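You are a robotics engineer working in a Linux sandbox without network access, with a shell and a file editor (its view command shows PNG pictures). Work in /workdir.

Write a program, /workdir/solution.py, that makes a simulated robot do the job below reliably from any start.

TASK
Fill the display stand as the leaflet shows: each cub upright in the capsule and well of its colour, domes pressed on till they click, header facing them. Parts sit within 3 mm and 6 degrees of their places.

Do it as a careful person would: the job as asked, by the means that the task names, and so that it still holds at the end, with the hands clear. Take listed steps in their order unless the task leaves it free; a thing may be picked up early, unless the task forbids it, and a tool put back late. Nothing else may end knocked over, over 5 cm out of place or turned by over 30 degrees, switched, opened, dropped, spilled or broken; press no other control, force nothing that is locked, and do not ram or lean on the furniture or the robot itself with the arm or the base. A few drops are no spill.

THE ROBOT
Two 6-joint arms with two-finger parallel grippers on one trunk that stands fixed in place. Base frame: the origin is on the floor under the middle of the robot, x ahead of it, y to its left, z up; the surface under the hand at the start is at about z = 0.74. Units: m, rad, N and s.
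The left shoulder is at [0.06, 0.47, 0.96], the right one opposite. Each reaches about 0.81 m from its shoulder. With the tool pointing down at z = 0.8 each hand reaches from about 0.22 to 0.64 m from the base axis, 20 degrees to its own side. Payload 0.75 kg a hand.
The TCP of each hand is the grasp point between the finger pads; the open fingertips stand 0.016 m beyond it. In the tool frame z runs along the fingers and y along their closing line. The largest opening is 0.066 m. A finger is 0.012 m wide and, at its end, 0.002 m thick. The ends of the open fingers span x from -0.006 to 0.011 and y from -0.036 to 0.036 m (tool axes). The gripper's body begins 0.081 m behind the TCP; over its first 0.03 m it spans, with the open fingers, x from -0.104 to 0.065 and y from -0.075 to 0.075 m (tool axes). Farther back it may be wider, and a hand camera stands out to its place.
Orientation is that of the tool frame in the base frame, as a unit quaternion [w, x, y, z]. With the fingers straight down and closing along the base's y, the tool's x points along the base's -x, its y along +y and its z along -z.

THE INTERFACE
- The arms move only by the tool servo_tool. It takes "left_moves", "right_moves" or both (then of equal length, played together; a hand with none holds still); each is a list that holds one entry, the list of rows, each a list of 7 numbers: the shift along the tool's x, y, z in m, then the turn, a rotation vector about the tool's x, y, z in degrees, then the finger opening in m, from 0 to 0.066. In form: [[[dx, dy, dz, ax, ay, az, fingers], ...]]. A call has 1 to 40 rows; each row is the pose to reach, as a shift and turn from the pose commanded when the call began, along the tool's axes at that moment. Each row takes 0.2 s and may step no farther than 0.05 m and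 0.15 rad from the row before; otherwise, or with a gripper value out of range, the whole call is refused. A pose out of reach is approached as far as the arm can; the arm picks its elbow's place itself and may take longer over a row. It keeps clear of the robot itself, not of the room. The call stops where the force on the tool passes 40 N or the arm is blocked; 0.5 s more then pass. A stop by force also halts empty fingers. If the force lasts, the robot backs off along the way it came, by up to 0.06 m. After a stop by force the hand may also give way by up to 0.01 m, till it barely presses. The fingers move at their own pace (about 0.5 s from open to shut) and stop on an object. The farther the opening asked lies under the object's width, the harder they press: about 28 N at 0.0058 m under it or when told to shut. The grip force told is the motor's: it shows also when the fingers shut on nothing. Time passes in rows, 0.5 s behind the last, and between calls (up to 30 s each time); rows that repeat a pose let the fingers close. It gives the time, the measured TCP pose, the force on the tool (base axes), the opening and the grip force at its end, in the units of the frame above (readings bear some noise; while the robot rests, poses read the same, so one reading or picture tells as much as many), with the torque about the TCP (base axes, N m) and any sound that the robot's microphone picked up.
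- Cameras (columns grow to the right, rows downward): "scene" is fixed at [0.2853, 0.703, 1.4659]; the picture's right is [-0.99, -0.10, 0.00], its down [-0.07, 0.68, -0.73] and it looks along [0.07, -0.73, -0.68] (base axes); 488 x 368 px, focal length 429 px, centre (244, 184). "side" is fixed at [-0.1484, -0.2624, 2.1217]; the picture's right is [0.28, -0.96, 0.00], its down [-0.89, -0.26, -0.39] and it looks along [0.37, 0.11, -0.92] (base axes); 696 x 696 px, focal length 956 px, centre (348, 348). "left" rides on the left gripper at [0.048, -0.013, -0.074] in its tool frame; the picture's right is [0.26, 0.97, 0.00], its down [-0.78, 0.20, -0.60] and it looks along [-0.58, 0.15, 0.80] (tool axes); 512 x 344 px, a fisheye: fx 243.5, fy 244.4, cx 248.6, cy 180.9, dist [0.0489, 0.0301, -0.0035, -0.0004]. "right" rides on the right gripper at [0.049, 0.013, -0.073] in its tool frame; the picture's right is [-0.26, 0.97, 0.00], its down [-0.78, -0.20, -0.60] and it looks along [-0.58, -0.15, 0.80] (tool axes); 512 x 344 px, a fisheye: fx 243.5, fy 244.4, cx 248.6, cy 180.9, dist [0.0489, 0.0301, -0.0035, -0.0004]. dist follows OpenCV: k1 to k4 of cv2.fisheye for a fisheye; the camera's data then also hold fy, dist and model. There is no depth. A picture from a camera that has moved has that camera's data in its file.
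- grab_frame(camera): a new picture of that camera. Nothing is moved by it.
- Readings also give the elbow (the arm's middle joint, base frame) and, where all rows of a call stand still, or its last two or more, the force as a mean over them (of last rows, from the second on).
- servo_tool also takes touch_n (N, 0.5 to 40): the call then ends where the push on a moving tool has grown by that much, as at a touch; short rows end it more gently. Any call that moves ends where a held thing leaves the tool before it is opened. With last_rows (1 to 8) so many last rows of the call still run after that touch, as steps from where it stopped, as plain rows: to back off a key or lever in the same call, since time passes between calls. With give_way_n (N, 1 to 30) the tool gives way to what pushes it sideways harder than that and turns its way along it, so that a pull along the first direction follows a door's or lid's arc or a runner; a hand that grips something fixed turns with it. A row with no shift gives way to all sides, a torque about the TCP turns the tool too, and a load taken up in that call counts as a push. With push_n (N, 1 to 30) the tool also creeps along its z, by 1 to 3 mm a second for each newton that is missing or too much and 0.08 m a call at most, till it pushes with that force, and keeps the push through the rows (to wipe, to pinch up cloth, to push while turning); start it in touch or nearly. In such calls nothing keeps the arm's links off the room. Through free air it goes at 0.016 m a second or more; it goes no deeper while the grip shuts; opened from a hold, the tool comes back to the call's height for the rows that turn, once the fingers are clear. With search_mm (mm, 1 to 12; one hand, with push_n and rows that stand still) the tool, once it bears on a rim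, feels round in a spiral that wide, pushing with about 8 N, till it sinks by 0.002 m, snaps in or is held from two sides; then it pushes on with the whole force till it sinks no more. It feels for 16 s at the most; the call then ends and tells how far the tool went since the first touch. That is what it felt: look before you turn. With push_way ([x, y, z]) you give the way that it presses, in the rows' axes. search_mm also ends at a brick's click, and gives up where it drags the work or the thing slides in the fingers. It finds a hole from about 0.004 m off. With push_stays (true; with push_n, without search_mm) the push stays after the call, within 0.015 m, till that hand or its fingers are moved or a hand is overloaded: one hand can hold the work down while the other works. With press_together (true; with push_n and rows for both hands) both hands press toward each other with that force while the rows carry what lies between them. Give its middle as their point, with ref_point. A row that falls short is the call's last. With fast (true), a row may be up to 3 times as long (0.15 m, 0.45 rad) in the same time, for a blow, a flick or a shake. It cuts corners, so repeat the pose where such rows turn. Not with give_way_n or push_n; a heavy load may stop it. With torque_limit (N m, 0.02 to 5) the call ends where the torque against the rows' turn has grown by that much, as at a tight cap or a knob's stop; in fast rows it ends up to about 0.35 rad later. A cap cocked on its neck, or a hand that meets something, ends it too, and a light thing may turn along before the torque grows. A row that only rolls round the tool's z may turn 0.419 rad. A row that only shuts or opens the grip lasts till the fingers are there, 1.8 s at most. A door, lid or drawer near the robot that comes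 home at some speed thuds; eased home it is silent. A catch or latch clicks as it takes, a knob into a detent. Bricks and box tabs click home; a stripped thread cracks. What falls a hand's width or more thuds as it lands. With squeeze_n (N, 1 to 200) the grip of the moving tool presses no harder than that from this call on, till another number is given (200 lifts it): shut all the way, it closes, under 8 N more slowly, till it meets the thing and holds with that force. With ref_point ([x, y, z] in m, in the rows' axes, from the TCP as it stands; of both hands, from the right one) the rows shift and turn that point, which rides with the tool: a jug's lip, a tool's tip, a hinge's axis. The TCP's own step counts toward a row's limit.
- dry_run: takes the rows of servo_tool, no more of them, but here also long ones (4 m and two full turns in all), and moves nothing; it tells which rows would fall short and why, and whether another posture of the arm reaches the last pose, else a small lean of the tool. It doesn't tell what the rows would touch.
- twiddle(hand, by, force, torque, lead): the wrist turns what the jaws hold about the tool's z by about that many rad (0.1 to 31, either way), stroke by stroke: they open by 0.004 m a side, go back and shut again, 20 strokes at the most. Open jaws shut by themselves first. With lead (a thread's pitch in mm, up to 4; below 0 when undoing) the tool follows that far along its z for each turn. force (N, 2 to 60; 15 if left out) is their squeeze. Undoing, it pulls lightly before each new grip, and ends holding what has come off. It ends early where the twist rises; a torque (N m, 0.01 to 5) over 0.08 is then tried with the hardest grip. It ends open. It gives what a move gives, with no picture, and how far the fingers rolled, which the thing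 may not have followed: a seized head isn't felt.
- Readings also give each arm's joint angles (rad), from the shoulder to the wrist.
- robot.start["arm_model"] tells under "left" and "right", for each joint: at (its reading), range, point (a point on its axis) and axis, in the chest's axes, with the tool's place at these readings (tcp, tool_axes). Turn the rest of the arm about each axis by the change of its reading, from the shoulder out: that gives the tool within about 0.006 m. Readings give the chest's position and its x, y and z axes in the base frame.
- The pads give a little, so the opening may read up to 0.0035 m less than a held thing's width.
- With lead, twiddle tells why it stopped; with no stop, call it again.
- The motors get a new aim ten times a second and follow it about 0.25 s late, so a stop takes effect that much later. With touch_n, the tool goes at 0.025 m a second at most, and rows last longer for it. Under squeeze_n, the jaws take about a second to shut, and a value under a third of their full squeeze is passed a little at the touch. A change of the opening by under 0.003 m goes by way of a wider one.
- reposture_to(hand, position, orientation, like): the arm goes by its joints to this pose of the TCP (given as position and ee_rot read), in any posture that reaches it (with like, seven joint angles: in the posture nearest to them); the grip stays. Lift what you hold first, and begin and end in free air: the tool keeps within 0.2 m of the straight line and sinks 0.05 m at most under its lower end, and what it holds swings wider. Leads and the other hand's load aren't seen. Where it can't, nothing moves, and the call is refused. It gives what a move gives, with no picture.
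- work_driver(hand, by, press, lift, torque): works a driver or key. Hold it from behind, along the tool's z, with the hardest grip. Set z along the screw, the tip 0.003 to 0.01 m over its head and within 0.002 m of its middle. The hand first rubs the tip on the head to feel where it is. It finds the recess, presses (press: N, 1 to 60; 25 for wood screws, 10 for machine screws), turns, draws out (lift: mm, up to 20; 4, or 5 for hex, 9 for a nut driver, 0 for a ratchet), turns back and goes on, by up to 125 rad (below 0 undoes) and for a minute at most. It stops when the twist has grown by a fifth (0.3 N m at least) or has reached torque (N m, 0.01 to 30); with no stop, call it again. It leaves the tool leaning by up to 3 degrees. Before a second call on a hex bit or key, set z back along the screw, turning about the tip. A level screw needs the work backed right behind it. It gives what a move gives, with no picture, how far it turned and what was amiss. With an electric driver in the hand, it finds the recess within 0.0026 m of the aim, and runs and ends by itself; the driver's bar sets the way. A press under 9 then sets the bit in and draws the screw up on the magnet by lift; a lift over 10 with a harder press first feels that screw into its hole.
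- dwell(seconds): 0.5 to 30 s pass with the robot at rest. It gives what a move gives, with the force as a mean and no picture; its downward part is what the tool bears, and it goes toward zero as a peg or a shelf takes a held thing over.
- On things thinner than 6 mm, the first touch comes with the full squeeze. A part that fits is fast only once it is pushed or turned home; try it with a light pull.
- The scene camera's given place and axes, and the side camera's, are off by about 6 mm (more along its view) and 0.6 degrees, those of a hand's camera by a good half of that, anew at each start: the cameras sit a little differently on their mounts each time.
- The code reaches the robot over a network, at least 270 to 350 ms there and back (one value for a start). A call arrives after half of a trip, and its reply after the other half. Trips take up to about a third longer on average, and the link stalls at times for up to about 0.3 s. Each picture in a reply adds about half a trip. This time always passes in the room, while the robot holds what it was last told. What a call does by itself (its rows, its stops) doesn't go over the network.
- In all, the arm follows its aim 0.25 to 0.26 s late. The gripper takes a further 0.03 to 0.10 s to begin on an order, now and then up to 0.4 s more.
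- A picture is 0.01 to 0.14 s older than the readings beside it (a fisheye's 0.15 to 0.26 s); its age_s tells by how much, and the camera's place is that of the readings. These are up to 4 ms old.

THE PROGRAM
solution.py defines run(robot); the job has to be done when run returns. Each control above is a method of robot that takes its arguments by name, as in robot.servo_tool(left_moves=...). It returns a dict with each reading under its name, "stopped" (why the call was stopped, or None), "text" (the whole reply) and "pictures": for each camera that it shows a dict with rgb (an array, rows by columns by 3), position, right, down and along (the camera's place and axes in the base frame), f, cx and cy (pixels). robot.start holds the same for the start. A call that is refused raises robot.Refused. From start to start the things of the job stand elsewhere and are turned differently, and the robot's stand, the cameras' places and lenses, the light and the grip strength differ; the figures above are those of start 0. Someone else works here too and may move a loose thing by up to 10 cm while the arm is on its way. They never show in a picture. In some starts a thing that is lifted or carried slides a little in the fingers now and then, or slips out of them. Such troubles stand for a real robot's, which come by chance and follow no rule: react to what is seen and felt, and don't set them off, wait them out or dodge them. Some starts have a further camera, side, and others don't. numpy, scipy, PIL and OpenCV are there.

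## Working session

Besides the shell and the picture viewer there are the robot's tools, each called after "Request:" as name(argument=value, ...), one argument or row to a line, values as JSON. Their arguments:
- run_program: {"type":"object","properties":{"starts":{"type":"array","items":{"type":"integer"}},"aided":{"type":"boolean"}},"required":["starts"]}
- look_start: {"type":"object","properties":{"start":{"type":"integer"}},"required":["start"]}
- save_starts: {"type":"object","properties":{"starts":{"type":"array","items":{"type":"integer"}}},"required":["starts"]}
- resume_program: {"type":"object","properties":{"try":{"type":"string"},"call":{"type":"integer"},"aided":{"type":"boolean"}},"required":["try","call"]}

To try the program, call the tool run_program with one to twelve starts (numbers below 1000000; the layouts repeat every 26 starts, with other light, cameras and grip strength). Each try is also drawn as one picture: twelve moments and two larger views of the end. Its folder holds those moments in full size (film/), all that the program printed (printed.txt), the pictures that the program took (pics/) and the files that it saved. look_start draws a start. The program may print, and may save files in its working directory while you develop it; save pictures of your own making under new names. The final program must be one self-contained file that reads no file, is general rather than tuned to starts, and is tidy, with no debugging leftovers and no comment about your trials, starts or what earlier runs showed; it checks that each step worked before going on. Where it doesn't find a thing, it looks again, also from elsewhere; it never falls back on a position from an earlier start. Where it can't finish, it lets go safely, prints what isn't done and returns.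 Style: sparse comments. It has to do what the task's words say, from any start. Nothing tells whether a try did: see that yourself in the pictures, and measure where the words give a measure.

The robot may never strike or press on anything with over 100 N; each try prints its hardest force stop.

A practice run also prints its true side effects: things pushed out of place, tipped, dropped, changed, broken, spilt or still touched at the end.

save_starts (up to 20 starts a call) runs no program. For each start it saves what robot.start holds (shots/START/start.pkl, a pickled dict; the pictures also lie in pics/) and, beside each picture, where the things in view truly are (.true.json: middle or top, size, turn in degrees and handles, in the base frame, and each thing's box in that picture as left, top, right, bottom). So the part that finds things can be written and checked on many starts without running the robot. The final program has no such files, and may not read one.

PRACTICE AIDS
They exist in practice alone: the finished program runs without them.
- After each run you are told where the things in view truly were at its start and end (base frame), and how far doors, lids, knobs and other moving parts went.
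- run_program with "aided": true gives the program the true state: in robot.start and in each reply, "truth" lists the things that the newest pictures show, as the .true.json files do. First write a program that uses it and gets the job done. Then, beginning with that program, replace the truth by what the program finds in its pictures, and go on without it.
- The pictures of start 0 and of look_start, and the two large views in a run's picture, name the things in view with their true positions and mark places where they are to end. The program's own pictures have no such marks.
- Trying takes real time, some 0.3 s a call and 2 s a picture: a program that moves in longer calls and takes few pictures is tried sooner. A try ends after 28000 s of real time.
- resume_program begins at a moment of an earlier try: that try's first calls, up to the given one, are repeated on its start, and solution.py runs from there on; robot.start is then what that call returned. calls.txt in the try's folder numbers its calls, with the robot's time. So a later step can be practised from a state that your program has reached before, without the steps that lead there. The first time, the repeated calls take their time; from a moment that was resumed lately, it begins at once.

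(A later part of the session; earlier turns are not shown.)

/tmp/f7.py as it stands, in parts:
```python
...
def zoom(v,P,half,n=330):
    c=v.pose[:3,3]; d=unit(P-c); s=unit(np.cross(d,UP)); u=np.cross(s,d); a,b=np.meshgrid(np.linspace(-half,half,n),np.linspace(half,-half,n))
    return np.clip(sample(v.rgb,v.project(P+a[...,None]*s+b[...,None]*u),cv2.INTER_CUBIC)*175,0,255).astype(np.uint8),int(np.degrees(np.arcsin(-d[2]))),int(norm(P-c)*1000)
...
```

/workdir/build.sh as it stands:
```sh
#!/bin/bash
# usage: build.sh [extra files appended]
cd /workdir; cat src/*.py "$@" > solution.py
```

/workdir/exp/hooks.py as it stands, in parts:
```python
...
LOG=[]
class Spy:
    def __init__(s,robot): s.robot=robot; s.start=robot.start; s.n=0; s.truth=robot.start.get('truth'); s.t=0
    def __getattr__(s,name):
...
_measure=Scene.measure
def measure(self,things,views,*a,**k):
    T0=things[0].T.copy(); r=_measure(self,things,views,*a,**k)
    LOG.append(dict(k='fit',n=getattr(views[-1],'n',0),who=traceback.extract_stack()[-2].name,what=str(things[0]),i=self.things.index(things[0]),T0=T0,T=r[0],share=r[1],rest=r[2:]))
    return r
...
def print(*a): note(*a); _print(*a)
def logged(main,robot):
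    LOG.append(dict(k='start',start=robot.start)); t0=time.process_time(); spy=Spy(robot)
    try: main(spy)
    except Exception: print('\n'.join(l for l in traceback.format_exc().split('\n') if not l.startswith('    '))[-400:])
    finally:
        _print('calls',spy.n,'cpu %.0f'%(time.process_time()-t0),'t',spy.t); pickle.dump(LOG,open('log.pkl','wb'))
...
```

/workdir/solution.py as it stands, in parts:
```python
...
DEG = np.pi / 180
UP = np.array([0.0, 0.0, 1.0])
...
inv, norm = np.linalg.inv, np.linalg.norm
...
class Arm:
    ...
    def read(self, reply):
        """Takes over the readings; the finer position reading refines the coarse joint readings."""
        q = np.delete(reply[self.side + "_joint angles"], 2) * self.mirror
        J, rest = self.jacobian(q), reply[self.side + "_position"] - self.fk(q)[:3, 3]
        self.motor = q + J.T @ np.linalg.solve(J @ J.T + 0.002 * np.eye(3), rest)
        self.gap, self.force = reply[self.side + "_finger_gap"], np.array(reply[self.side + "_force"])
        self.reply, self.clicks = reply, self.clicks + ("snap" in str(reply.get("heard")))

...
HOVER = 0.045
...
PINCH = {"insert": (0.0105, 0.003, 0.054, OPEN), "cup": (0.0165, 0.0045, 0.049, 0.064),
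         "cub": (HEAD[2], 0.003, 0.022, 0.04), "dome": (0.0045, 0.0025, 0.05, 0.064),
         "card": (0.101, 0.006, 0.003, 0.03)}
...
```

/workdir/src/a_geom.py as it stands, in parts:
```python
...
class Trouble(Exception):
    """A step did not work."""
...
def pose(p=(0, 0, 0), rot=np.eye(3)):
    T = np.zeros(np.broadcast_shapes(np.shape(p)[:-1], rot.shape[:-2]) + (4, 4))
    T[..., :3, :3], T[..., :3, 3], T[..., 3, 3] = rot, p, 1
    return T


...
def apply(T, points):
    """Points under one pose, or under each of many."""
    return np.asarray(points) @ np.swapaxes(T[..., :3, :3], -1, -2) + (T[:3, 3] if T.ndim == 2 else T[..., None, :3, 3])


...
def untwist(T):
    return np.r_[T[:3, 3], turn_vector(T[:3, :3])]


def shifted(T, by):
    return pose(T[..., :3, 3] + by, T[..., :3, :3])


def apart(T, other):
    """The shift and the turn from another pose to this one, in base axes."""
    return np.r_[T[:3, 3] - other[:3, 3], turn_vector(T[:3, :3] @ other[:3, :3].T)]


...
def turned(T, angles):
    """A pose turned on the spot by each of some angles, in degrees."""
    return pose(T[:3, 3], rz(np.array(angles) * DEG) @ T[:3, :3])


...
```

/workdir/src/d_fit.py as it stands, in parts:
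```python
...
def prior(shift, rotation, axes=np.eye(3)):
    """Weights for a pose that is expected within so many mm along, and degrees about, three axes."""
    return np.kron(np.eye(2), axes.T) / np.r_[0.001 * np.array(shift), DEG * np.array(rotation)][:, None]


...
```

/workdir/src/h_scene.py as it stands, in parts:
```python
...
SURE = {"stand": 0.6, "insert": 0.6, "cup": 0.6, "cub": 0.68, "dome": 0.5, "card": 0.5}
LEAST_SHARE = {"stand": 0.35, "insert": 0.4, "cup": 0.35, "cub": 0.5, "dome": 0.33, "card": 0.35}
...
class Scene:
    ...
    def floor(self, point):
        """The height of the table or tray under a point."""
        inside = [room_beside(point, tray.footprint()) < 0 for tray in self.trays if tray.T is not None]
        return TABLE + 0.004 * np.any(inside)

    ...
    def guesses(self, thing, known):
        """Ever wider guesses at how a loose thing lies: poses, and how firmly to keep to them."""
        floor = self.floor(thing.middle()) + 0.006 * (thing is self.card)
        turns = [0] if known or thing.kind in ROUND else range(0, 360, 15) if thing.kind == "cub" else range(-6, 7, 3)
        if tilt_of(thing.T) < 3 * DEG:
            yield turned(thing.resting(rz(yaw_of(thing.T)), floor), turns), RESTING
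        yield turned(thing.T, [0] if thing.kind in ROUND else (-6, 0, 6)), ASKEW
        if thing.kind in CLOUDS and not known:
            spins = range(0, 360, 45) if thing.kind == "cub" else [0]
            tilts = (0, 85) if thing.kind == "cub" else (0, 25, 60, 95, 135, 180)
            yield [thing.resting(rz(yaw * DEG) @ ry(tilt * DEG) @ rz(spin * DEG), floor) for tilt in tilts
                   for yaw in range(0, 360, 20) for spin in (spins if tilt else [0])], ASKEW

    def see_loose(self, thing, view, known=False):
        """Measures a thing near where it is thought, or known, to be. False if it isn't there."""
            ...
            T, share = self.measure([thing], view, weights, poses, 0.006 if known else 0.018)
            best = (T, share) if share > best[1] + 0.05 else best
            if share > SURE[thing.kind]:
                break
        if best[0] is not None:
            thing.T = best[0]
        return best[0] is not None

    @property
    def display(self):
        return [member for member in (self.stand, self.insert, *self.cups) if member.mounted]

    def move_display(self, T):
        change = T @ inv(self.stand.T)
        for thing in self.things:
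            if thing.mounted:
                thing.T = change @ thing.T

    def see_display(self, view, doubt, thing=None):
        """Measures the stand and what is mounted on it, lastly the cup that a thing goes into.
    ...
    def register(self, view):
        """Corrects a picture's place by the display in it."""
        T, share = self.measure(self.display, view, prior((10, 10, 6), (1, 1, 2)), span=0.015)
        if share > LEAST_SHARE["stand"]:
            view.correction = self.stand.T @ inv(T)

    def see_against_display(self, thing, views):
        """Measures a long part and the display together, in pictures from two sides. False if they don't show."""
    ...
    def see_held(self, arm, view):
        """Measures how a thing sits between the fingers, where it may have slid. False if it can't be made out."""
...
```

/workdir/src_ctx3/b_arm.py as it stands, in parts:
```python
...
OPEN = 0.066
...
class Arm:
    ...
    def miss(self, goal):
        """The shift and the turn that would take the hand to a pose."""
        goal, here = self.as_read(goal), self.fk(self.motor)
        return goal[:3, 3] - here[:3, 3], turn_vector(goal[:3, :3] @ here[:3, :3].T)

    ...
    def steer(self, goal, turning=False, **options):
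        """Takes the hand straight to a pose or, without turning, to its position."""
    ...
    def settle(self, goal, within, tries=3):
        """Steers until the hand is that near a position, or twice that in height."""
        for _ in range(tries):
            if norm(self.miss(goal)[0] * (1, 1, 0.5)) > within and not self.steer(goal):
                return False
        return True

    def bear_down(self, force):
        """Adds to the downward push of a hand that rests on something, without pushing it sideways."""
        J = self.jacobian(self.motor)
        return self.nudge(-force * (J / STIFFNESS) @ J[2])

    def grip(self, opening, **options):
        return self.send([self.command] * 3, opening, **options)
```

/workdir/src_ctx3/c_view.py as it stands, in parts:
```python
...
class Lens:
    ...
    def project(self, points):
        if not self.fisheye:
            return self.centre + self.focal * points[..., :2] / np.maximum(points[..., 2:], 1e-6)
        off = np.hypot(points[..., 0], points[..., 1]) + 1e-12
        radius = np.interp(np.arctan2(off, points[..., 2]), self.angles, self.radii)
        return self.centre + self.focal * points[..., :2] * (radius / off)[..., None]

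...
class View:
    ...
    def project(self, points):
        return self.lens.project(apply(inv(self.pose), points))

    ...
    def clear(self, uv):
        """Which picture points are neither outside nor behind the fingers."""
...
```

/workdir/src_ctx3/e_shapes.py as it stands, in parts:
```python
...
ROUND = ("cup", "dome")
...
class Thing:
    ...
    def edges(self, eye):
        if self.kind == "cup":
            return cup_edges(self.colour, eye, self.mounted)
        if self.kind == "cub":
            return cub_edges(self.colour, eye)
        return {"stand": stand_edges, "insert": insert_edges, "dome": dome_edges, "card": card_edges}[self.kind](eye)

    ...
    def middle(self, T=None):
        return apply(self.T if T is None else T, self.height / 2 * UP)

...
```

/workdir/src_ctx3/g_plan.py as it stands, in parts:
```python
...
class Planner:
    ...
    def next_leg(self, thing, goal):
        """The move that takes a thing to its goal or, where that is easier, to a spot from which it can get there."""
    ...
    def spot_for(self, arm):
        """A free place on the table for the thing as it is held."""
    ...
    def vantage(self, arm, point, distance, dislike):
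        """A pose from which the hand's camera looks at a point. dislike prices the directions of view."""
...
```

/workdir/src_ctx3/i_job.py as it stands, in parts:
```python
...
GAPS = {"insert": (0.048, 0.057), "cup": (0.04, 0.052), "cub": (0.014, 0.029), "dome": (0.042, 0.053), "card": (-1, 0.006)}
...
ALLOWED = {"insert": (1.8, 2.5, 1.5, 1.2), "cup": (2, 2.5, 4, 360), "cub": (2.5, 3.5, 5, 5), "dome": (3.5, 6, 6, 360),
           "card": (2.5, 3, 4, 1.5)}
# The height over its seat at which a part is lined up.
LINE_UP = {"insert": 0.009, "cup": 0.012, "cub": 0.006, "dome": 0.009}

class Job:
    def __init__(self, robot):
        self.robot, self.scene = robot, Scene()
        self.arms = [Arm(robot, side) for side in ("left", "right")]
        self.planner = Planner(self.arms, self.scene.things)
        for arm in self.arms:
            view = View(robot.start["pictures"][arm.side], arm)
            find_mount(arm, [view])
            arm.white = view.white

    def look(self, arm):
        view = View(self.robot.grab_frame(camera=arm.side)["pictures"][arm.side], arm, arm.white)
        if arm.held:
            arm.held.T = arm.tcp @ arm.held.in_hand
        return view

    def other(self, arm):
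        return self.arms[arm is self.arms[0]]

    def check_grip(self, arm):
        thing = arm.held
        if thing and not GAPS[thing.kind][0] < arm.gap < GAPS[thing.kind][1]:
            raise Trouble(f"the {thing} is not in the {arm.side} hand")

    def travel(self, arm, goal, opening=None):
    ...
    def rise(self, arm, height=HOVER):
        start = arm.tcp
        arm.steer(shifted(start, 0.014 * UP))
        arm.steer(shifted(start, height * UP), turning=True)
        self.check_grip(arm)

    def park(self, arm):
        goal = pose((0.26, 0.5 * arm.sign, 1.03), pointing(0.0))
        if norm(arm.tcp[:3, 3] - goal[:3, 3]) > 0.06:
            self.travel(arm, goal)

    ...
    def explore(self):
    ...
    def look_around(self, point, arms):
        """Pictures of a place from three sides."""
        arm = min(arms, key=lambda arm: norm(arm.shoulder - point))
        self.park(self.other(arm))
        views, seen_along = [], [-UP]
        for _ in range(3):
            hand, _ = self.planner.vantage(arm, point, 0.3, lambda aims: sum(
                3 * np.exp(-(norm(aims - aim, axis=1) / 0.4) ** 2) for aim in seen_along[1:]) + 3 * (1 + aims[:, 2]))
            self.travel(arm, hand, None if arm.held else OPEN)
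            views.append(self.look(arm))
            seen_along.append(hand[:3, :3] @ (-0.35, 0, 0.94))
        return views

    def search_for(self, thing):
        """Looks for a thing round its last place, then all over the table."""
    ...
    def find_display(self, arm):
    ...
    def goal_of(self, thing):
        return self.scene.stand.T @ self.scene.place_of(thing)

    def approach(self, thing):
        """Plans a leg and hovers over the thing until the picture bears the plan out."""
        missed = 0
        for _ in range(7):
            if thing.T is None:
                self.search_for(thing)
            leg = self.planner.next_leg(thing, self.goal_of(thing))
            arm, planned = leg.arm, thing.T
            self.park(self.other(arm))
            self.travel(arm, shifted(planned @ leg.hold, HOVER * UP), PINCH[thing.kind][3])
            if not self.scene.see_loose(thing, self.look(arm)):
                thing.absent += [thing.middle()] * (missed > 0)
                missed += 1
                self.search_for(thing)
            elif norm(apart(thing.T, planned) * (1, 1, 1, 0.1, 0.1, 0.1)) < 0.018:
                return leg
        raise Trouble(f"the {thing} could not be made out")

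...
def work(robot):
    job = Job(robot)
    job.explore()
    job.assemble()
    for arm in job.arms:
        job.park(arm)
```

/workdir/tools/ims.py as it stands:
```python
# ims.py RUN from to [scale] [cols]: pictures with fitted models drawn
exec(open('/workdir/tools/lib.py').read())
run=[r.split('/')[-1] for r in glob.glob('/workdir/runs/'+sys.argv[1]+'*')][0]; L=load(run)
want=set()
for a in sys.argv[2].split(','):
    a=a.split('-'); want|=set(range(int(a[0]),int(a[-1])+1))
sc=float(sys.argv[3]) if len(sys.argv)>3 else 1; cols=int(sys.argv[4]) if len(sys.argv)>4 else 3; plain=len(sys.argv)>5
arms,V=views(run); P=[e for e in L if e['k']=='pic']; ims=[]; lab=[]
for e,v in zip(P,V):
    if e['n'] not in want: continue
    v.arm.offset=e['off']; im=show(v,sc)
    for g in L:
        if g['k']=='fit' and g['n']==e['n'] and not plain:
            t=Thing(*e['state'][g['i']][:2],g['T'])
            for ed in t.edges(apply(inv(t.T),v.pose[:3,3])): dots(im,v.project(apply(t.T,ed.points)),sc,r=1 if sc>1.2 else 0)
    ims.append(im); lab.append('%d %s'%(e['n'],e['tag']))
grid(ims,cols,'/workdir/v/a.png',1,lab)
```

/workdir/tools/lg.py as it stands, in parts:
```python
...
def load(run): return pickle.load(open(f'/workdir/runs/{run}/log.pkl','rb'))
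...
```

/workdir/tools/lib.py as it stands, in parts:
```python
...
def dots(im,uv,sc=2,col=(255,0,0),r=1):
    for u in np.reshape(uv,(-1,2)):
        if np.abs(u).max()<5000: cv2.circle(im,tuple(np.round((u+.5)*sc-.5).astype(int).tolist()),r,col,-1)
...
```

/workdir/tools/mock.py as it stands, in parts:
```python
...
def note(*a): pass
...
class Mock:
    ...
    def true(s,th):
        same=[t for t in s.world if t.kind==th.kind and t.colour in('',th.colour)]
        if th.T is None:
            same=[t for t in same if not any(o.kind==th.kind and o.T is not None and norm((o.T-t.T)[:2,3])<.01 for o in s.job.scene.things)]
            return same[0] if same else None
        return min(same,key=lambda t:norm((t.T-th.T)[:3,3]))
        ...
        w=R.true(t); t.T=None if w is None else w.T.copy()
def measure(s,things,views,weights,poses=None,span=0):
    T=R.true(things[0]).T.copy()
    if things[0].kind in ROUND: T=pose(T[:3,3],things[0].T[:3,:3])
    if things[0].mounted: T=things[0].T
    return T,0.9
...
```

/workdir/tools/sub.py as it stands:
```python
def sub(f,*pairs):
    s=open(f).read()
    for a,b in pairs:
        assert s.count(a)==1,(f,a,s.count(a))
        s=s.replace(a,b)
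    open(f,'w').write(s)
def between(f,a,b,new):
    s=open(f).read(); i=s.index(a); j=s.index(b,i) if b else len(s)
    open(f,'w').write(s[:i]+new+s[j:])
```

```bash
cd /workdir && python3 - <<'E'
import sys; sys.path.insert(0,'tools')
from sub import *
sub('src/h_scene.py',
('''        floor = self.floor(thing.middle()) + 0.006 * (thing is self.card)
''','''        floor = self.floor(thing.middle())
'''),
('''    @property
    def display(self)''','''    def see_card(self, view):
        """Measures the card from its front or back. False if it isn't there."""
        T, share = self.measure([self.card], view, prior((10, 10, 5), (4, 4, 8)), turned(self.card.T, (-6, 0, 6)), 0.018)
        if share > LEAST_SHARE["card"]:
            self.card.T = T
        return share > LEAST_SHARE["card"]

    @property
    def display(self)'''))
sub('src/i_job.py',
('''LINE_UP = {"insert": 0.009, "cup": 0.012, "cub": 0.006, "dome": 0.009}''',
'''LINE_UP = {"insert": 0.009, "cup": 0.012, "cub": 0.006, "dome": 0.009, "card": 0.037}
LONG = ("insert", "card")'''),
('self.robot, self.scene = robot, Scene()','self.robot, self.scene, self.observer = robot, Scene(), None'),
('hand[:3, :3] @ (-0.35, 0, 0.94)','hand[:3, :3] @ AIM'))
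between('src/i_job.py','    def approach(self',None,'''    def look_across(self, arm, point, T, distances):
        """Takes a hand to where its camera looks at the long side of something that stands at T, its front if it can."""
        def dislike(aims):
            return 6 * (aims @ T[:3, 0]) ** 2 + (aims @ T[:3, 1] < 0) + ((aims[:, 2] + 0.64) / 0.2) ** 2

        choices = [self.planner.vantage(arm, point, distance, dislike) for distance in distances]
        self.travel(arm, choices[np.argmin([cost + k for k, (_, cost) in enumerate(choices)])][0], OPEN)

    def face_card(self, arm):
        card = self.scene.card
        self.look_across(arm, card.middle(), card.T, (0.24, 0.3, 0.36))
        return self.scene.see_card(self.look(arm))

    def approach(self, thing):
        """Plans a leg and hovers over the thing until the picture bears the plan out."""
        missed = 0
        for _ in range(7):
            if thing.T is None:
                self.search_for(thing)
            leg = self.planner.next_leg(thing, self.goal_of(thing))
            arm, planned = leg.arm, thing.T
            self.park(self.other(arm))
            seen = thing.kind != "card" or self.face_card(arm)
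            if seen:
                self.travel(arm, shifted(thing.T @ leg.hold, HOVER * UP), PINCH[thing.kind][3])
                seen = thing.kind == "card" or self.scene.see_loose(thing, self.look(arm))
            if not seen:
                thing.absent += [thing.middle()] * (missed > 0)
                missed += 1
                self.search_for(thing)
            elif norm(apart(thing.T, planned) * (1, 1, 1, 0.1, 0.1, 0.1)) < 0.018:
                return leg
        raise Trouble(f"the {thing} could not be made out")

    def pick(self, thing, leg):
        arm, scene = leg.arm, self.scene
        arm.steer(shifted(thing.T @ leg.hold, 0.014 * UP), turning=True)
        view = self.look(arm)
        if thing.kind != "card" and not scene.see_loose(thing, view, True):
            raise Trouble(f"the {thing} went out of sight")
        arm.steer(thing.T @ leg.hold)
        arm.settle(thing.T @ leg.hold, 0.001, 2)
        arm.grip(0)
        thing.in_hand, thing.mounted, thing.absent, arm.held = inv(arm.tcp) @ thing.T, False, [], thing
        self.check_grip(arm)
        self.rise(arm)
        view = self.look(arm)
        if thing.kind != "card":
            scene.see_held(arm, view)

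    def hand_over(self, leg):
        """Passes the card to the other hand in the air."""
        giver, taker, card = leg.arm, self.other(leg.arm), leg.arm.held
        self.travel(giver, leg.goal @ leg.hold)
        card.T = giver.tcp @ card.in_hand
        if not self.face_card(taker):
            raise Trouble("the card could not be made out")
        hand = card.T @ leg.taker
        self.travel(taker, hand @ pose(-0.06 * UP), PINCH["card"][3])
        taker.steer(hand @ pose(-0.02 * UP), turning=True)
        self.look(taker)
        taker.steer(hand)
        taker.grip(0)
        card.in_hand, taker.held, giver.held = inv(taker.tcp) @ card.T, card, None
        giver.grip(PINCH["card"][3])
        giver.steer(giver.tcp @ pose(-0.06 * UP))
        self.park(giver)

    def release(self, arm):
        thing = arm.held
        thing.T, arm.held = arm.tcp @ thing.in_hand, None
        arm.grip(arm.gap + (0.02 if thing.kind == "card" else 0.008))
        self.rise(arm)

    def set_down(self, arm, goal):
        """Puts the held thing on the table."""
        self.travel(arm, shifted(goal @ inv(arm.held.in_hand), HOVER * UP))
        self.scene.see_held(arm, self.look(arm))
        for height in (0.01, -0.001):
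            arm.steer(shifted(goal @ inv(arm.held.in_hand), height * UP), turning=height > 0)
        self.check_grip(arm)
        self.release(arm)

    def see_both(self, arm, doubt=2.5):
        """Measures the held part and the display. False if the display isn't there."""
        thing, scene = arm.held, self.scene
        self.check_grip(arm)
        view = self.look(arm)
        if thing is not scene.card:
            scene.see_held(arm, view)
        if not scene.see_display(view, doubt, thing):
            return False
        if self.observer:
            aside = self.look(self.observer)
            scene.register(aside)
            if thing is scene.card and not scene.see_held(arm, aside):
                raise Trouble("the card could not be made out in the hand")
            if scene.see_against_display(thing, [view, aside]):
                thing.in_hand = inv(arm.tcp) @ thing.T
        return True

    def put_in(self, arm, goal):
        """Lines the held part up over its seat by sight and lowers it. The other hand's camera watches a long part."""
        thing, scene, self.observer = arm.held, self.scene, None
        place, height = inv(scene.stand.T) @ goal, LINE_UP[thing.kind]

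        def hand(height):
            return shifted(scene.stand.T @ place @ inv(thing.in_hand), height * UP)

        for attempt in range(3):
            self.travel(arm, hand(0.08 if thing.kind in LONG else HOVER))
            if self.see_both(arm, 12):
                break
            if attempt == 2:
                raise Trouble("the stand could not be made out")
            self.find_display(arm)
        if thing.kind in LONG:
            self.observer = self.other(arm)
            self.look_across(self.observer, scene.stand.T[:3, 3] + thing.height / 2 * UP, scene.stand.T, (0.3, 0.36, 0.42))
            self.see_both(arm, 4)
        turn_limit = (0.8 if thing.kind in LONG else 2) * DEG
        if norm(arm.miss(hand(HOVER))[0][:2]) > 0.006 or thing.kind not in ROUND:
            arm.steer(hand(height + 0.02), turning=True)
            self.see_both(arm, 4)
        for _ in range(5):
            arm.steer(hand(height), turning=norm(arm.miss(hand(height))[1]) > turn_limit)
            self.see_both(arm)
            shift, rotation = arm.miss(hand(height))
            if norm(shift[:2]) < 0.0008 and norm(rotation) < turn_limit:
                break
        clicks = arm.clicks
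        if thing is scene.card:
            arm.steer(hand(0.02))
            self.see_both(arm)
        arm.steer(hand(-0.002))
        self.see_both(arm)
        if thing.kind == "dome":
            for _ in range(6):
                if arm.clicks == clicks:
                    arm.bear_down(4)
            thing.clicked |= arm.clicks > clicks
        self.release(arm)
        thing.T = scene.stand.T @ place

    def in_place(self, thing, arm):
        """Looks whether a part that was just let go sits in its place."""
        scene, view, place = self.scene, self.look(arm), inv(self.scene.stand.T) @ thing.T
        scene.see_display(view, 3, thing)
        thing.T = scene.stand.T @ place
        if self.observer:
            aside = self.look(self.observer)
            scene.register(aside)
            seen, share = scene.see_against_display(thing, [view, aside]), 0
        else:
            thing.mounted = True
            weights = prior((3, 3, 2), np.full(3, 0.5 if thing.clicked else 8))
            thing.T, share = scene.measure([thing], view, weights, span=0.003)
            seen = share > LEAST_SHARE[thing.kind]
        goal = scene.stand.T @ place
        error = untwist(inv(goal) @ thing.T)
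        error = np.array([norm(error[:2] + np.cross(error[3:], UP)[:2] * thing.height / 2) * 1000, abs(error[2]) * 1000,
                          norm(error[3:5]) / DEG, abs(error[5]) / DEG])
        note("placed", thing, error.round(1), round(share, 2))
        thing.mounted = seen and (error < ALLOWED[thing.kind]).all() or thing.clicked and share < SURE["dome"]
        if thing.mounted:
            thing.T = goal
        return thing.mounted

    def recover(self):
        """After trouble, sets down what a hand still holds and lifts the hands clear."""
        for arm in self.arms:
            thing = arm.held
            if thing and GAPS[thing.kind][0] < arm.gap < GAPS[thing.kind][1]:
                self.rise(arm, 0.02)
                if thing.kind != "card":
                    self.set_down(arm, self.planner.spot_for(arm))
            elif thing:
                thing.T, arm.held = arm.tcp @ thing.in_hand, None
                self.rise(arm)
                self.search_for(thing)

    def fetch(self, thing):
        """Gets a part into a hand that can mount it and returns that arm and the goal, or moves the part nearer."""
        leg = self.approach(thing)
        self.pick(thing, leg)
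        if leg.taker is not None:
            self.hand_over(leg)
            return self.other(leg.arm), self.goal_of(thing)
        if norm(leg.goal[:3, 3] - self.goal_of(thing)[:3, 3]) < 1e-6:
            return leg.arm, leg.goal
        self.set_down(leg.arm, leg.goal)
        return None, None

    def mount(self, thing):
        """Brings a part to its place, by way of the table where need be, and tries again after trouble."""
        for _ in range(8):
            try:
                self.recover()
                holding = [arm for arm in self.arms if arm.held]
                arm, goal = (holding[0], self.goal_of(thing)) if holding else self.fetch(thing)
                if arm:
                    self.put_in(arm, goal)
                    if self.in_place(thing, arm):
                        return
                    print(f"the {thing} does not sit right")
            except Trouble as trouble:
                print(trouble)
        raise Trouble(f"the {thing} could not be put in place")

    def finish(self):
        """Empties the hands and takes them clear of the work."""
        self.recover()
        for arm in sorted(self.arms, key=lambda arm: arm is not self.observer):
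            if arm.held:
                self.set_down(arm, shifted(self.scene.holder.T, 0.006 * UP))
            self.park(arm)


def run(robot):
    job = Job(robot)
    try:
        job.explore()
        for part in job.scene.parts:
            job.mount(part)
    except (Trouble, robot.Refused) as trouble:
        print(trouble)
    try:
        job.finish()
    except (Trouble, robot.Refused) as trouble:
        print(trouble)
    missing = [str(part) for part in job.scene.parts if not part.mounted]
    print("not done: " + ", ".join(missing) if missing else "done")
''')
sub('tools/mock.py',('''def measure(s,things,views''','''Scene.see_against_display=lambda s,t,v:(setattr(t,'T',R.true(t).T.copy()),True)[1]
def measure(s,things,views'''))
E
cat > exp/e11.py <<'E'
_run=run
def run(robot): logged(_run,robot)
E
export OMP_NUM_THREADS=1; (python3 tools/mock.py 1 3 > v/o1.txt 2>&1 & python3 tools/mock.py 4 2 > v/o2.txt 2>&1; wait); cat v/o1.txt v/o2.txt
```

```text
done
1 n 292 slack -0.06  legs 11 37s
done
3 n 319 slack 0.08 insL5 legs 13 32s
done
4 n 331 slack -0.02 pcupR4 pcubL6 bdomR5 ydomR4 carL7 legs 13 40s
done
2 n 306 slack 0.07 ycubL4 legs 12 36s
```

```bash
cd /workdir && sed -i 's/^def measure(self,things,views,\*a,\*\*k):/def measure(self,things,views,*a,**k):/; s/n=getattr(views\[-1\],.n.,0)/n=getattr(views,"n",0)/' exp/hooks.py && cat >> exp/hooks.py <<'E'
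_sad=Scene.see_against_display
def sad(self,thing,views):
    r=_sad(self,thing,views)
    for v in views:
        for t in (self.stand,thing):
            LOG.append(dict(k='fit',n=v.n,who='joint',what=str(t)+' J',i=self.things.index(t),T0=t.T,T=inv(v.correction)@t.T,share=float(r),rest=()))
    return r
Scene.see_against_display=sad
E
./build.sh exp/hooks.py exp/e11.py && python3 -c "import ast;ast.parse(open('solution.py').read())" && grep -n "getattr(views" exp/hooks.py | cut -c1-120
```

```text
29:    LOG.append(dict(k='fit',n=getattr(views,"n",0),who=traceback.extract_stack()[-2].name,what=str(things[0]),i=self.
```

Request:
run_program(
  starts=[1,3,4],
  aided=true,
)

```text
start 1: the program ran to its end; ended at 1661 s after 680 calls; force stops 0; side effects: none; picture: runs/024_start1/film.png
truly, at the start (base frame, m): display stand middle [0.427, 0.07, 0.759], turned -102.0 degrees; well insert middle [0.26, 0.033, 0.747], turned -80.0 degrees; header card middle [0.487, 0.373, 0.801], turned -86.0 degrees; pink capsule cup middle [0.409, -0.151, 0.755], turned -90.0 degrees; pink cub middle [0.221, 0.264, 0.758], turned 34.0 degrees; blue capsule cup middle [0.485, -0.151, 0.755], turned -90.0 degrees; blue cub middle [0.243, 0.324, 0.758], turned -130.0 degrees; yellow capsule cup middle [0.38, -0.338, 0.751], turned -67.0 degrees; yellow cub middle [0.464, 0.24, 0.758], turned -5.0 degrees; capsule dome middle [0.363, -0.232, 0.759], turned 149.0 degrees; capsule dome middle [0.222, -0.134, 0.755], turned 105.0 degrees; capsule dome middle [0.453, -0.222, 0.759], turned -90.0 degrees; cub tray middle [0.37, 0.35, 0.748], turned -90.0 degrees; capsule tray middle [0.409, -0.189, 0.748], turned -90.0 degrees; card holder middle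 [0.485, 0.372, 0.752], turned -86.0 degrees; leaflet middle [0.694, 0.042, 0.873], turned -83.0 degrees
truly, at the end (base frame, m): display stand middle [0.429, 0.07, 0.759], turned -103.0 degrees; well insert middle [0.417, 0.073, 0.755], turned -103.0 degrees; header card middle [0.487, 0.373, 0.801], turned -86.0 degrees; pink capsule cup middle [0.432, 0.139, 0.765], turned -14.0 degrees; pink cub middle [0.429, 0.144, 0.777], turned -97.0 degrees; blue capsule cup middle [0.417, 0.073, 0.765], turned 8.0 degrees; blue cub middle [0.243, 0.324, 0.758], turned -130.0 degrees; yellow capsule cup middle [0.402, 0.007, 0.765], turned 122.0 degrees; yellow cub middle [0.464, 0.24, 0.758], turned -5.0 degrees; capsule dome middle [0.363, -0.232, 0.759], turned 149.0 degrees; capsule dome middle [0.222, -0.134, 0.755], turned 105.0 degrees; capsule dome middle [0.453, -0.222, 0.759], turned -90.0 degrees; cub tray middle [0.37, 0.35, 0.748], turned -90.0 degrees; card holder middle [0.485, 0.372, 0.752], turned -86.0 degrees; road wheel middle [0.355, 0.749, 0.751], turned -90.0 degrees; drive gear middle [0.422, 0.745, 0.757], turned 30.0 degrees
the insert does not sit right
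the pink cub does not sit right
the pink cub does not sit right
the pink cub is not in the left hand
the pink cub was not found
the pink cub was not found
the pink cub was not found
the pink cub was not found
the pink cub was not found
ution.py", line 1679, in run
  File "solution.py", line 1663, in mount
<run_path>.Trouble: the pink cub could not be put in place

During handling of the above exception, another exception occurred:

Traceback (most recent call last):
  File "solution.py", line 1730, in logged
  File "solution.py", line 1680, in run
TypeError: catching classes that do not inherit from BaseException is not allowed

calls 680 cpu 254 t 1660.9

start 3: the program ran to its end; ended at 3019 s after 1130 calls; force stops 0; side effects: none; picture: runs/024_start3/film.png
truly, at the start (base frame, m): display stand middle [0.523, 0.003, 0.759], turned -81.0 degrees; well insert middle [0.343, 0.042, 0.747], turned 95.0 degrees; header card middle [0.589, 0.323, 0.801], turned -106.0 degrees; pink capsule cup middle [0.637, -0.357, 0.751], turned -26.0 degrees; pink cub middle [0.418, -0.075, 0.758], turned 96.0 degrees; blue capsule cup middle [0.644, -0.101, 0.751], turned -85.0 degrees; blue cub middle [0.342, 0.364, 0.758], turned 161.0 degrees; yellow capsule cup middle [0.327, -0.225, 0.751], turned -16.0 degrees; yellow cub middle [0.415, 0.07, 0.758], turned -146.0 degrees; capsule dome middle [0.316, -0.311, 0.755], turned 67.0 degrees; capsule dome middle [0.519, -0.379, 0.755], turned 51.0 degrees; capsule dome middle [0.454, -0.217, 0.759], turned -108.0 degrees; capsule tray middle [0.49, -0.25, 0.748], turned -90.0 degrees; cub tray middle [0.47, 0.3, 0.748], turned -90.0 degrees; card holder middle [0.588, 0.324, 0.752], turned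 -106.0 degrees
truly, at the end (base frame, m): display stand middle [0.52, 0.004, 0.759], turned -83.0 degrees; well insert middle [0.508, 0.002, 0.755], turned -83.0 degrees; header card middle [0.589, 0.323, 0.801], turned -106.0 degrees; pink capsule cup middle [0.5, 0.07, 0.765], turned 51.0 degrees; pink cub middle [0.5, 0.069, 0.776], turned -82.0 degrees; blue capsule cup middle [0.508, 0.002, 0.765], turned -38.0 degrees; blue cub middle [0.507, 0.003, 0.776], turned -84.0 degrees; yellow capsule cup middle [0.516, -0.065, 0.765], turned -150.0 degrees; yellow cub middle [0.522, -0.064, 0.777], turned -77.0 degrees; capsule dome middle [0.316, -0.311, 0.755], turned 67.0 degrees; capsule dome middle [0.519, -0.379, 0.755], turned 51.0 degrees; capsule dome middle [0.454, -0.217, 0.759], turned -108.0 degrees; road wheel middle [0.455, 0.699, 0.751], turned -90.0 degrees; cub tray middle [0.47, 0.3, 0.748], turned -90.0 degrees; drive gear middle [0.522, 0.695, 0.757], turned 30.0 degrees; capsule tray middle [0.49, -0.25, 0.748], turned -90.0 degrees
the yellow cub does not sit right
the yellow cub does not sit right
the yellow cub was not found
the yellow cub was not found
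the yellow cub was not found
the yellow cub was not found
the yellow cub was not found
the yellow cub was not found
ion.py", line 1679, in run
  File "solution.py", line 1663, in mount
<run_path>.Trouble: the yellow cub could not be put in place

During handling of the above exception, another exception occurred:

Traceback (most recent call last):
  File "solution.py", line 1730, in logged
  File "solution.py", line 1680, in run
TypeError: catching classes that do not inherit from BaseException is not allowed

calls 1130 cpu 546 t 3019.1

start 4: the program ran to its end; ended at 928 s after 405 calls; force stops 0; side effects: none; picture: runs/024_start4/film.png
truly, at the start (base frame, m): display stand middle [0.555, 0.171, 0.759], turned -123.0 degrees; well insert middle [0.348, 0.384, 0.747], turned -96.0 degrees; header card middle [0.586, 0.47, 0.801], turned -102.0 degrees; pink capsule cup middle [0.497, -0.294, 0.751], turned 84.0 degrees; pink cub middle [0.685, 0.486, 0.758], turned -60.0 degrees; blue capsule cup middle [0.443, 0.007, 0.751], turned 44.0 degrees; blue cub middle [0.323, 0.236, 0.758], turned 107.0 degrees; yellow capsule cup middle [0.298, -0.139, 0.751], turned -150.0 degrees; yellow cub middle [0.387, 0.532, 0.758], turned -162.0 degrees; capsule dome middle [0.361, 0.108, 0.755], turned -156.0 degrees; capsule dome middle [0.585, -0.108, 0.759], turned 131.0 degrees; capsule dome middle [0.396, -0.275, 0.755], turned -72.0 degrees; cub tray middle [0.47, 0.4, 0.748], turned -90.0 degrees; card holder middle [0.585, 0.47, 0.752], turned -102.0 degrees; capsule tray middle [0.49, -0.15, 0.748], turned -90.0 degrees; leaflet middle [0.812, 0.114, 0.873], turned -83.0 degrees
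truly, at the end (base frame, m): display stand middle [0.557, 0.172, 0.759], turned -122.0 degrees; well insert middle [0.547, 0.178, 0.755], turned -122.0 degrees; header card middle [0.586, 0.153, 0.803], turned -122.0 degrees; pink capsule cup middle [0.583, 0.235, 0.765], turned 61.0 degrees; pink cub middle [0.583, 0.236, 0.776], turned -128.0 degrees; blue capsule cup middle [0.547, 0.178, 0.765], turned 111.0 degrees; blue cub middle [0.547, 0.178, 0.776], turned -125.0 degrees; yellow capsule cup middle [0.511, 0.12, 0.765], turned -169.0 degrees; yellow cub middle [0.51, 0.121, 0.776], turned -121.0 degrees; capsule dome middle [0.547, 0.178, 0.787], turned -147.0 degrees; capsule dome middle [0.511, 0.12, 0.787], turned 150.0 degrees; capsule dome middle [0.583, 0.235, 0.787], turned -50.0 degrees; cub tray middle [0.47, 0.4, 0.748], turned -90.0 degrees; card holder middle [0.584, 0.47, 0.752], turned -103.0 degrees; road wheel middle [0.455, 0.799, 0.751], turned -90.0 degrees
done
calls 405 cpu 125 t 928.1
```

```bash
cd /workdir && sed -i 's/s.robot=robot; s.start=robot.start;/s.robot=robot; s.Refused=robot.Refused; s.start=robot.start;/' exp/hooks.py; export OMP_NUM_THREADS=1; python3 tools/sum.py 024 v | grep -v "not found" | cut -c1-130 | grep -v "^ *File\|^$\|Trace\|During"
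```

```text
== 024_start1
   80 insert 5.2 2.4 1.5 0.9 q 0 | true 5.1 3.0 t1 y0
   80 the insert does not sit right
   109 insert 0.3 0.7 0.7 0.2 q 0 | true 0.7 0.0 t0 y0
   132 pink cup 1.2 0.7 0.2 0. q 0.83 | true 0.4 -0.5 t0
   163 blue cup 0.8 0.7 0.7 0. q 0.8 | true 1.0 -0.5 t0
   192 yellow cup 0.6 1.1 0.6 0. q 0.87 | true 1.4 -0.5 t0
   226 pink cub 5.9 2.5 14.3 7.6 q 0.54 | true 3.3 -2.5 t48 y-2
   226 the pink cub does not sit right
   260 pink cub 7.1 1. 20. 0.4 q 0.67 | true 2.3 -0.5 t35 y0
   260 the pink cub does not sit right
   280 STOP ['steer', 'steer'] stopped in row 7 (left hand): the held thing left the tool; the commanded pose is now the measured 
   280 the pink cub is not in the left hand
   680 ution.py", line 1679, in run
<run_path>.Trouble: the pink cub could not be put in place
== 024_start3
   99 insert 0.5 0.1 0.7 0. q 0 | true 1.3 0.0 t0 y0
   130 pink cup 0.9 0.4 0.4 0. q 0.84 | true 0.9 -0.5 t0
   155 blue cup 1. 1. 0.5 0. q 0.8 | true 0.3 -0.5 t0
   183 yellow cup 0.2 0. 0.7 0. q 0.89 | true 1.0 -0.5 t0
   234 pink cub 1.8 0.5 3.1 1.8 q 0.72 | true 1.4 -0.5 t0 y2
   268 blue cub 2.2 1.7 1.9 1.4 q 0.74 | true 1.2 -0.5 t0 y0
   302 yellow cub 2.6 1.9 1.9 1.4 q 0.8 | true 0.6 -0.5 t0 y0
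   302 the yellow cub does not sit right
   331 yellow cub 3.9 0.3 3.4 0. q 0.24 | true 4.9 0.5 t35 y5
   331 the yellow cub does not sit right
   1130 ion.py", line 1679, in run
<run_path>.Trouble: the yellow cub could not be put in place
== 024_start4
   72 insert 0.2 0.1 1.3 0.2 q 0 | true 0.5 0.0 t0 y0
   111 pink cup 1.3 1.7 1.4 0. q 0.87 | true 0.6 -0.5 t0
   130 blue cup 0.5 1.2 1.8 0. q 0.83 | true 0.5 -0.5 t0
   151 yellow cup 1.2 0.8 0.8 0. q 0.84 | true 0.9 -0.5 t0
   179 pink cub 0.8 0.3 2.1 4.7 q 0.81 | true 1.5 -0.5 t0 y-5
   206 blue cub 0.4 0.6 1.3 4.4 q 0.65 | true 2.6 -0.5 t0 y-4
   240 yellow cub 1.2 1.7 1.4 1.7 q 0.74 | true 2.3 -0.5 t0 y0
   283 pink dome 0.9 0.4 0.1 0. q 0.57 | true 0.7 -0.5 t0
   304 blue dome 1. 2.6 0.1 0. q 0.5 | true 0.5 -0.5 t0
   352 yellow dome 0.7 0.2 0. 0. q 0.55 | true 0.9 -0.5 t0
   403 card 0.1 1.8 0.8 0.7 q 0 | true 1.5 0.0 t0 y0
   405 done
```

```bash
cd /workdir && export OMP_NUM_THREADS=1; python3 tools/held.py 024_start1 50 82 | cut -c1-200; python3 tools/held.py 024_start1 200 262 | cut -c1-200
```

```text
51 r see_both lean 30 gap 53.1 | insert q0.91 e 3 -0 6 t0/1 y-102/-101 | stand q0.79 e 4 3 3 t1/0 y-103/-102
53 r see_both lean 30 gap 53.1 | insert q0.91 e 4 -1 6 t0/0 y-102/-101 | stand q0.67 e 3 -2 3 t1/0 y-103/-102 | stand q1.00 e 3 -0 6 t1/0 y-102/-102 | insert q1.00 e 4 -1 6 t1/0 y-102/-101
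54 l see_both lean 25 gap 66.1 | stand q0.83 e 2 -2 1 t1/0 y-102/-102 | stand q1.00 e 2 -0 5 t2/0 y-102/-102 | insert q1.00 e 5 -1 5 t1/0 y-102/-101
56 r see_both lean 30 gap 53.1 | insert q0.95 e 3 -0 6 t1/1 y-103/-102 | stand q0.91 e 3 2 7 t0/0 y-103/-102 | stand q1.00 e 4 0 6 t1/0 y-103/-102 | insert q1.00 e 3 -0 6 t1/1 y-103/-102
57 l see_both lean 25 gap 66.1 | stand q0.81 e 2 -2 2 t0/0 y-102/-102 | stand q1.00 e 3 -3 0 t1/0 y-102/-102 | insert q1.00 e 2 -3 1 t1/1 y-102/-102
59 r see_both lean 30 gap 53.1 | insert q0.95 e 4 1 7 t1/1 y-102/-102 | stand q0.89 e 4 2 6 t0/0 y-103/-102 | stand q1.00 e 4 0 7 t1/0 y-103/-102 | insert q1.00 e 4 1 7 t1/1 y-102/-102
60 l see_both lean 25 gap 66.1 | stand q0.76 e 2 -2 2 t1/0 y-102/-102 | stand q1.00 e 2 -3 3 t2/0 y-102/-102 | insert q1.00 e 2 -3 3 t2/1 y-101/-102
62 r see_both lean 30 gap 53.1 | insert q0.95 e 2 -1 6 t2/1 y-103/-103 | stand q0.90 e 2 3 8 t0/0 y-102/-102 | stand q1.00 e 2 -1 6 t1/0 y-103/-102 | insert q1.00 e 2 -1 6 t2/1 y-103/-103
63 l see_both lean 25 gap 66.1 | stand q0.55 e 2 -1 3 t3/0 y-103/-102 | stand q1.00 e 2 -4 1 t2/0 y-103/-102 | insert q1.00 e 2 -4 0 t1/1 y-103/-103
65 r see_both lean 30 gap 53.1 | insert q0.95 e 4 -0 6 t0/0 y-103/-103 | stand q0.92 e 4 3 6 t1/0 y-103/-102 | stand q1.00 e 4 -0 6 t1/0 y-103/-102 | insert q1.00 e 4 -0 6 t0/0 y-103/-103
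66 l see_both lean 25 gap 66.1 | stand q0.70 e 2 -2 1 t1/0 y-102/-102 | stand q1.00 e 2 -5 2 t2/0 y-102/-102 | insert q1.00 e 2 -5 2 t0/0 y-102/-103
68 r see_both lean 29 gap 53.1 | insert q0.95 e 4 0 6 t2/2 y-103/-102 | stand q0.91 e 4 1 6 t0/0 y-103/-102 | stand q1.00 e 4 0 7 t1/0 y-103/-102 | insert q1.00 e 4 1 6 t2/2 y-103/-102
69 l see_both lean 25 gap 66.1 | stand q0.80 e 2 -2 2 t1/0 y-102/-102 | stand q1.00 e 2 -2 3 t2/0 y-102/-102 | insert q1.00 e 1 -2 3 t3/2 y-102/-102
71 r see_both lean 30 gap 53.1 | insert q0.95 e 4 -0 6 t2/2 y-102/-102 | stand q0.77 e 4 4 6 t0/0 y-103/-102 | stand q1.00 e 4 -0 5 t2/0 y-103/-102 | insert q1.00 e 4 -0 6 t2/2 y-102/-102
72 l see_both lean 25 gap 66.1 | stand q0.77 e 2 -1 1 t1/0 y-102/-102 | stand q1.00 e 2 -6 0 t3/0 y-102/-102 | insert q1.00 e 2 -6 1 t2/2 y-102/-102
74 r see_both lean 31 gap 53.1 | insert q0.96 e 4 -0 7 t2/1 y-103/-103 | stand q0.96 e 4 1 6 t0/0 y-102/-102 | stand q1.00 e 5 -0 6 t1/0 y-102/-102 | insert q1.00 e 4 -0 6 t2/1 y-103/-103
75 l see_both lean 25 gap 66.1 | stand q0.70 e 3 -2 1 t0/0 y-102/-102 | stand q1.00 e 3 -3 2 t1/0 y-102/-102 | insert q1.00 e 3 -3 2 t2/1 y-103/-103
79 r in_place lean 31 gap 61.3 | stand q0.84 e 3 -0 6 t1/0 y-102/-102 | stand q1.00 e 3 -0 6 t1/0 y-102/-102 | insert q1.00 e 3 -0 6 t2/1 y-103/-103
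80 l in_place lean 25 gap 66.1 | stand q0.67 e 2 -2 2 t0/0 y-102/-102 | stand q1.00 e 2 -2 2 t1/0 y-102/-102 | insert q1.00 e 2 -2 1 t2/1 y-103/-103
# placed insert [5.2 2.4 1.5 0.9] 0
# the insert does not sit right
200 l pick lean 30 gap 40.3 | cub q0.70 e -0 1 2 t1/0 y34/34
205 l pick lean 31 gap 19.3 | cub q0.75 e -0 0 2 t2/1 y35/34
208 l see_both lean 29 gap 19.2 | cub q0.77 e 1 -1 3 t1/2 y-103/-103 | stand q0.85 e 1 -2 3 t0/0 y-102/-103 | cup q0.85 e 0 -3 3 t0/0
210 l see_both lean 30 gap 19.2 | cub q0.68 e 2 -1 3 t0/2 y-103/-103 | stand q0.83 e 1 -1 2 t0/0 y-102/-103 | cup q0.85 e 0 -3 3 t0/0
212 l see_both lean 30 gap 19.2 | cub q0.84 e 4 1 1 t3/2 y-102/-103 | stand q0.69 e 1 -1 2 t0/0 y-102/-103 | cup q0.69 e 0 -3 3 t0/0
214 l see_both lean 27 gap 19.2 | cub q0.80 e 3 1 1 t1/4 y-102/-103 | stand q0.69 e 1 -1 3 t0/0 y-102/-103 | cup q0.71 e -0 -2 3 t0/0
216 l see_both lean 27 gap 19.2 | cub q0.82 e 3 1 1 t0/4 y-103/-103 | stand q0.69 e 1 -1 3 t0/0 y-103/-103 | cup q0.68 e -1 -2 3 t0/0
218 l see_both lean 27 gap 19.2 | cub q0.79 e 2 1 2 t0/4 y-102/-103 | stand q0.68 e 1 -1 3 t0/0 y-102/-103 | cup q0.67 e -0 -2 3 t0/0
220 l see_both lean 27 gap 19.2 | cub q0.86 e 4 1 1 t1/4 y-102/-103 | stand q0.68 e 1 -1 2 t0/0 y-102/-103 | cup q0.61 e -0 -2 3 t0/0
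222 l see_both lean 27 gap 19.2 | cub q0.87 e 3 1 2 t1/5 y-102/-103 | stand q0.62 e 1 -1 2 t0/0 y-102/-103 | cup q0.66 e -1 -3 3 t0/2
226 l in_place lean 27 gap 27.1 | stand q0.87 e 1 -1 2 t0/0 y-102/-103 | cup q0.90 e 0 -2 3 t0/0 | cub q0.54 e 3 0 2 t14/48 y-111/-106
# placed pink cub [ 5.9  2.5 14.3  7.6] 0.54
# the pink cub does not sit right
228 l approach lean 36 gap 40.2 | cub q0.52 e 4 4 2 t26/48 y-104/-106
230 l approach lean 48 gap 40.2 | cub q0.75 e 1 -1 5 t48/48 y-107/-106
233 l approach lean 10 gap 40.2 | cub q0.82 e 0 -3 4 t45/48 y-107/-106
235 l pick lean 7 gap 40.2 | cub q0.76 e 0 -3 3 t46/48 y-107/-106
240 l pick lean 7 gap 19.2 | cub q0.70 e 0 -1 1 t46/48 y-104/-105
242 l see_both lean 38 gap 19.1 | cub q0.73 e 1 1 2 t2/2 y-100/-103 | stand q0.78 e 1 -3 2 t0/0 y-101/-103 | cup q0.82 e -0 -2 4 t0/0
244 l see_both lean 40 gap 19.1 | cub q0.67 e 1 0 2 t1/1 y-101/-104 | stand q0.64 e 1 -2 2 t0/0 y-102/-103 | cup q0.88 e -0 -2 3 t0/0
246 l see_both lean 39 gap 19.1 | cub q0.73 e 2 4 2 t2/1 y-103/-105 | stand q0.54 e -0 -2 4 t1/0 y-102/-103 | cup q0.70 e -0 -3 3 t1/0
248 l see_both lean 40 gap 19.1 | cub q0.79 e 2 5 1 t1/1 y-104/-105 | stand q0.55 e 0 -2 3 t1/0 y-102/-103 | cup q0.78 e -0 -2 3 t1/0
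250 l see_both lean 39 gap 19.1 | cub q0.79 e 1 5 1 t1/1 y-102/-103 | stand q0.57 e -0 -1 3 t1/0 y-103/-103 | cup q0.80 e -0 -2 2 t1/0
252 l see_both lean 39 gap 19.1 | cub q0.82 e 2 4 1 t0/1 y-102/-103 | stand q0.54 e -0 -2 3 t1/0 y-103/-103 | cup q0.73 e -0 -2 3 t1/0
254 l see_both lean 39 gap 19.1 | cub q0.76 e 1 5 1 t0/1 y-102/-103 | stand q0.55 e -0 -2 4 t1/0 y-102/-103 | cup q0.77 e -1 -3 3 t1/0
256 l see_both lean 38 gap 19.0 | cub q0.81 e 1 4 1 t1/1 y-102/-103 | stand q0.52 e 0 -3 4 t1/0 y-102/-103 | cup q0.72 e -0 -3 2 t1/2
260 l in_place lean 38 gap 26.9 | stand q0.81 e 0 -2 2 t1/0 y-102/-103 | cup q0.86 e -0 -2 3 t1/0 | cub q0.67 e 1 2 1 t19/35 y-102/-102
# placed pink cub [ 7.1  1.  20.   0.4] 0.67
# the pink cub does not sit right
262 l approach lean 4 gap 40.0 | cub q0.89 e 1 -2 4 t32/35 y-102/-102
```

```bash
cd /workdir && export OMP_NUM_THREADS=1; python3 tools/ims.py 024_start1 213,216,219,222,223,226 1 3; python3 - <<'E'
import pickle
L=pickle.load(open('/workdir/runs/024_start1/log.pkl','rb'))
print([(e['n'],e['tag']) for e in L if e['k']=='pic' and 195<e['n']<262])
E
```

```text
[(196, 'approach'), (198, 'approach'), (200, 'pick'), (205, 'pick'), (208, 'see_both'), (210, 'see_both'), (212, 'see_both'), (214, 'see_both'), (216, 'see_both'), (218, 'see_both'), (220, 'see_both'), (222, 'see_both'), (226, 'in_place'), (228, 'approach'), (230, 'approach'), (233, 'approach'), (235, 'pick'), (240, 'pick'), (242, 'see_both'), (244, 'see_both'), (246, 'see_both'), (248, 'see_both'), (250, 'see_both'), (252, 'see_both'), (254, 'see_both'), (256, 'see_both'), (260, 'in_place')]
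```

```bash
cd /workdir && export OMP_NUM_THREADS=1; cat tools/zoom.py; python3 tools/zoom.py 024_start1 208,212,220,222,226,250 2>&1 | tail -3
```

```text
# zoom.py RUN n,n,.. name [half px] [scale] [cols]: crops round the true place of a thing
exec(open('/workdir/tools/lib.py').read())
run=[r.split('/')[-1] for r in glob.glob('/workdir/runs/'+sys.argv[1]+'*')][0]; L=load(run)
want=[]
for a in sys.argv[2].split(','):
    a=a.split('-'); want+=list(range(int(a[0]),int(a[-1])+1))
name=sys.argv[3]; h=int(sys.argv[4]) if len(sys.argv)>4 else 90; sc=float(sys.argv[5]) if len(sys.argv)>5 else 2; cols=int(sys.argv[6]) if len(sys.argv)>6 else 4
arms,V=views(run); P=[e for e in L if e['k']=='pic']; ims=[]; lab=[]
for e,v in zip(P,V):
    if e['n'] not in want: continue
    v.arm.offset=e['off']
    ts=[t for t in e['truth'] if t['name'].startswith(name)]
    if not ts: continue
    t=min(ts,key=lambda t:norm(np.array(t['centre'])-v.arm.fk(v.motor)[:3,3]))
    c=v.project(np.array(t['centre']))
    im=cv2.getRectSubPix(np.clip(v.rgb*170,0,255).astype(np.uint8),(2*h,2*h),tuple(c.tolist()))
    ims.append(cv2.resize(im,None,fx=sc,fy=sc,interpolation=cv2.INTER_CUBIC)); lab.append('%d %s tilt %s'%(e['n'],e['tag'],t.get('tilt')))
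grid(ims,cols,'/workdir/v/a.png',1,lab)
    name=sys.argv[3]; h=int(sys.argv[4]) if len(sys.argv)>4 else 90; sc=float(sys.argv[5]) if len(sys.argv)>5 else 2; cols=int(sys.argv[6]) if len(sys.argv)>6 else 4
         ~~~~~~~~^^^
IndexError: list index out of range
```

```bash
cd /workdir && export OMP_NUM_THREADS=1; python3 - <<'E'
import sys; sys.path.insert(0,'tools')
from sub import *
sub('tools/zoom.py',('''    ims.append(cv2.resize(im,None,fx=sc,fy=sc,interpolation=cv2.INTER_CUBIC)); lab''','''    im=cv2.resize(im,None,fx=sc,fy=sc,interpolation=cv2.INTER_CUBIC)
    if len(sys.argv)<8:
        G={}
        for g in L:
            if g['k']=='fit' and g['n']==e['n'] and g['share']>=G.get(g['i'],g)['share']: G[g['i']]=g
        for g in G.values():
            th=Thing(*e['state'][g['i']][:2],g['T']); th.mounted=e['state'][g['i']][3]
            for ed in th.edges(apply(inv(th.T),v.pose[:3,3])): dots(im,v.project(apply(th.T,ed.points))-c+h-.5,sc,r=1,col=(0,255,0) if th.kind!='cup' else (255,255,0))
    ims.append(im); lab'''))
E
python3 tools/zoom.py 024_start1 208,212,220,222,226,250 "pink cub" 75 3 3
```

```text
(no output)
```

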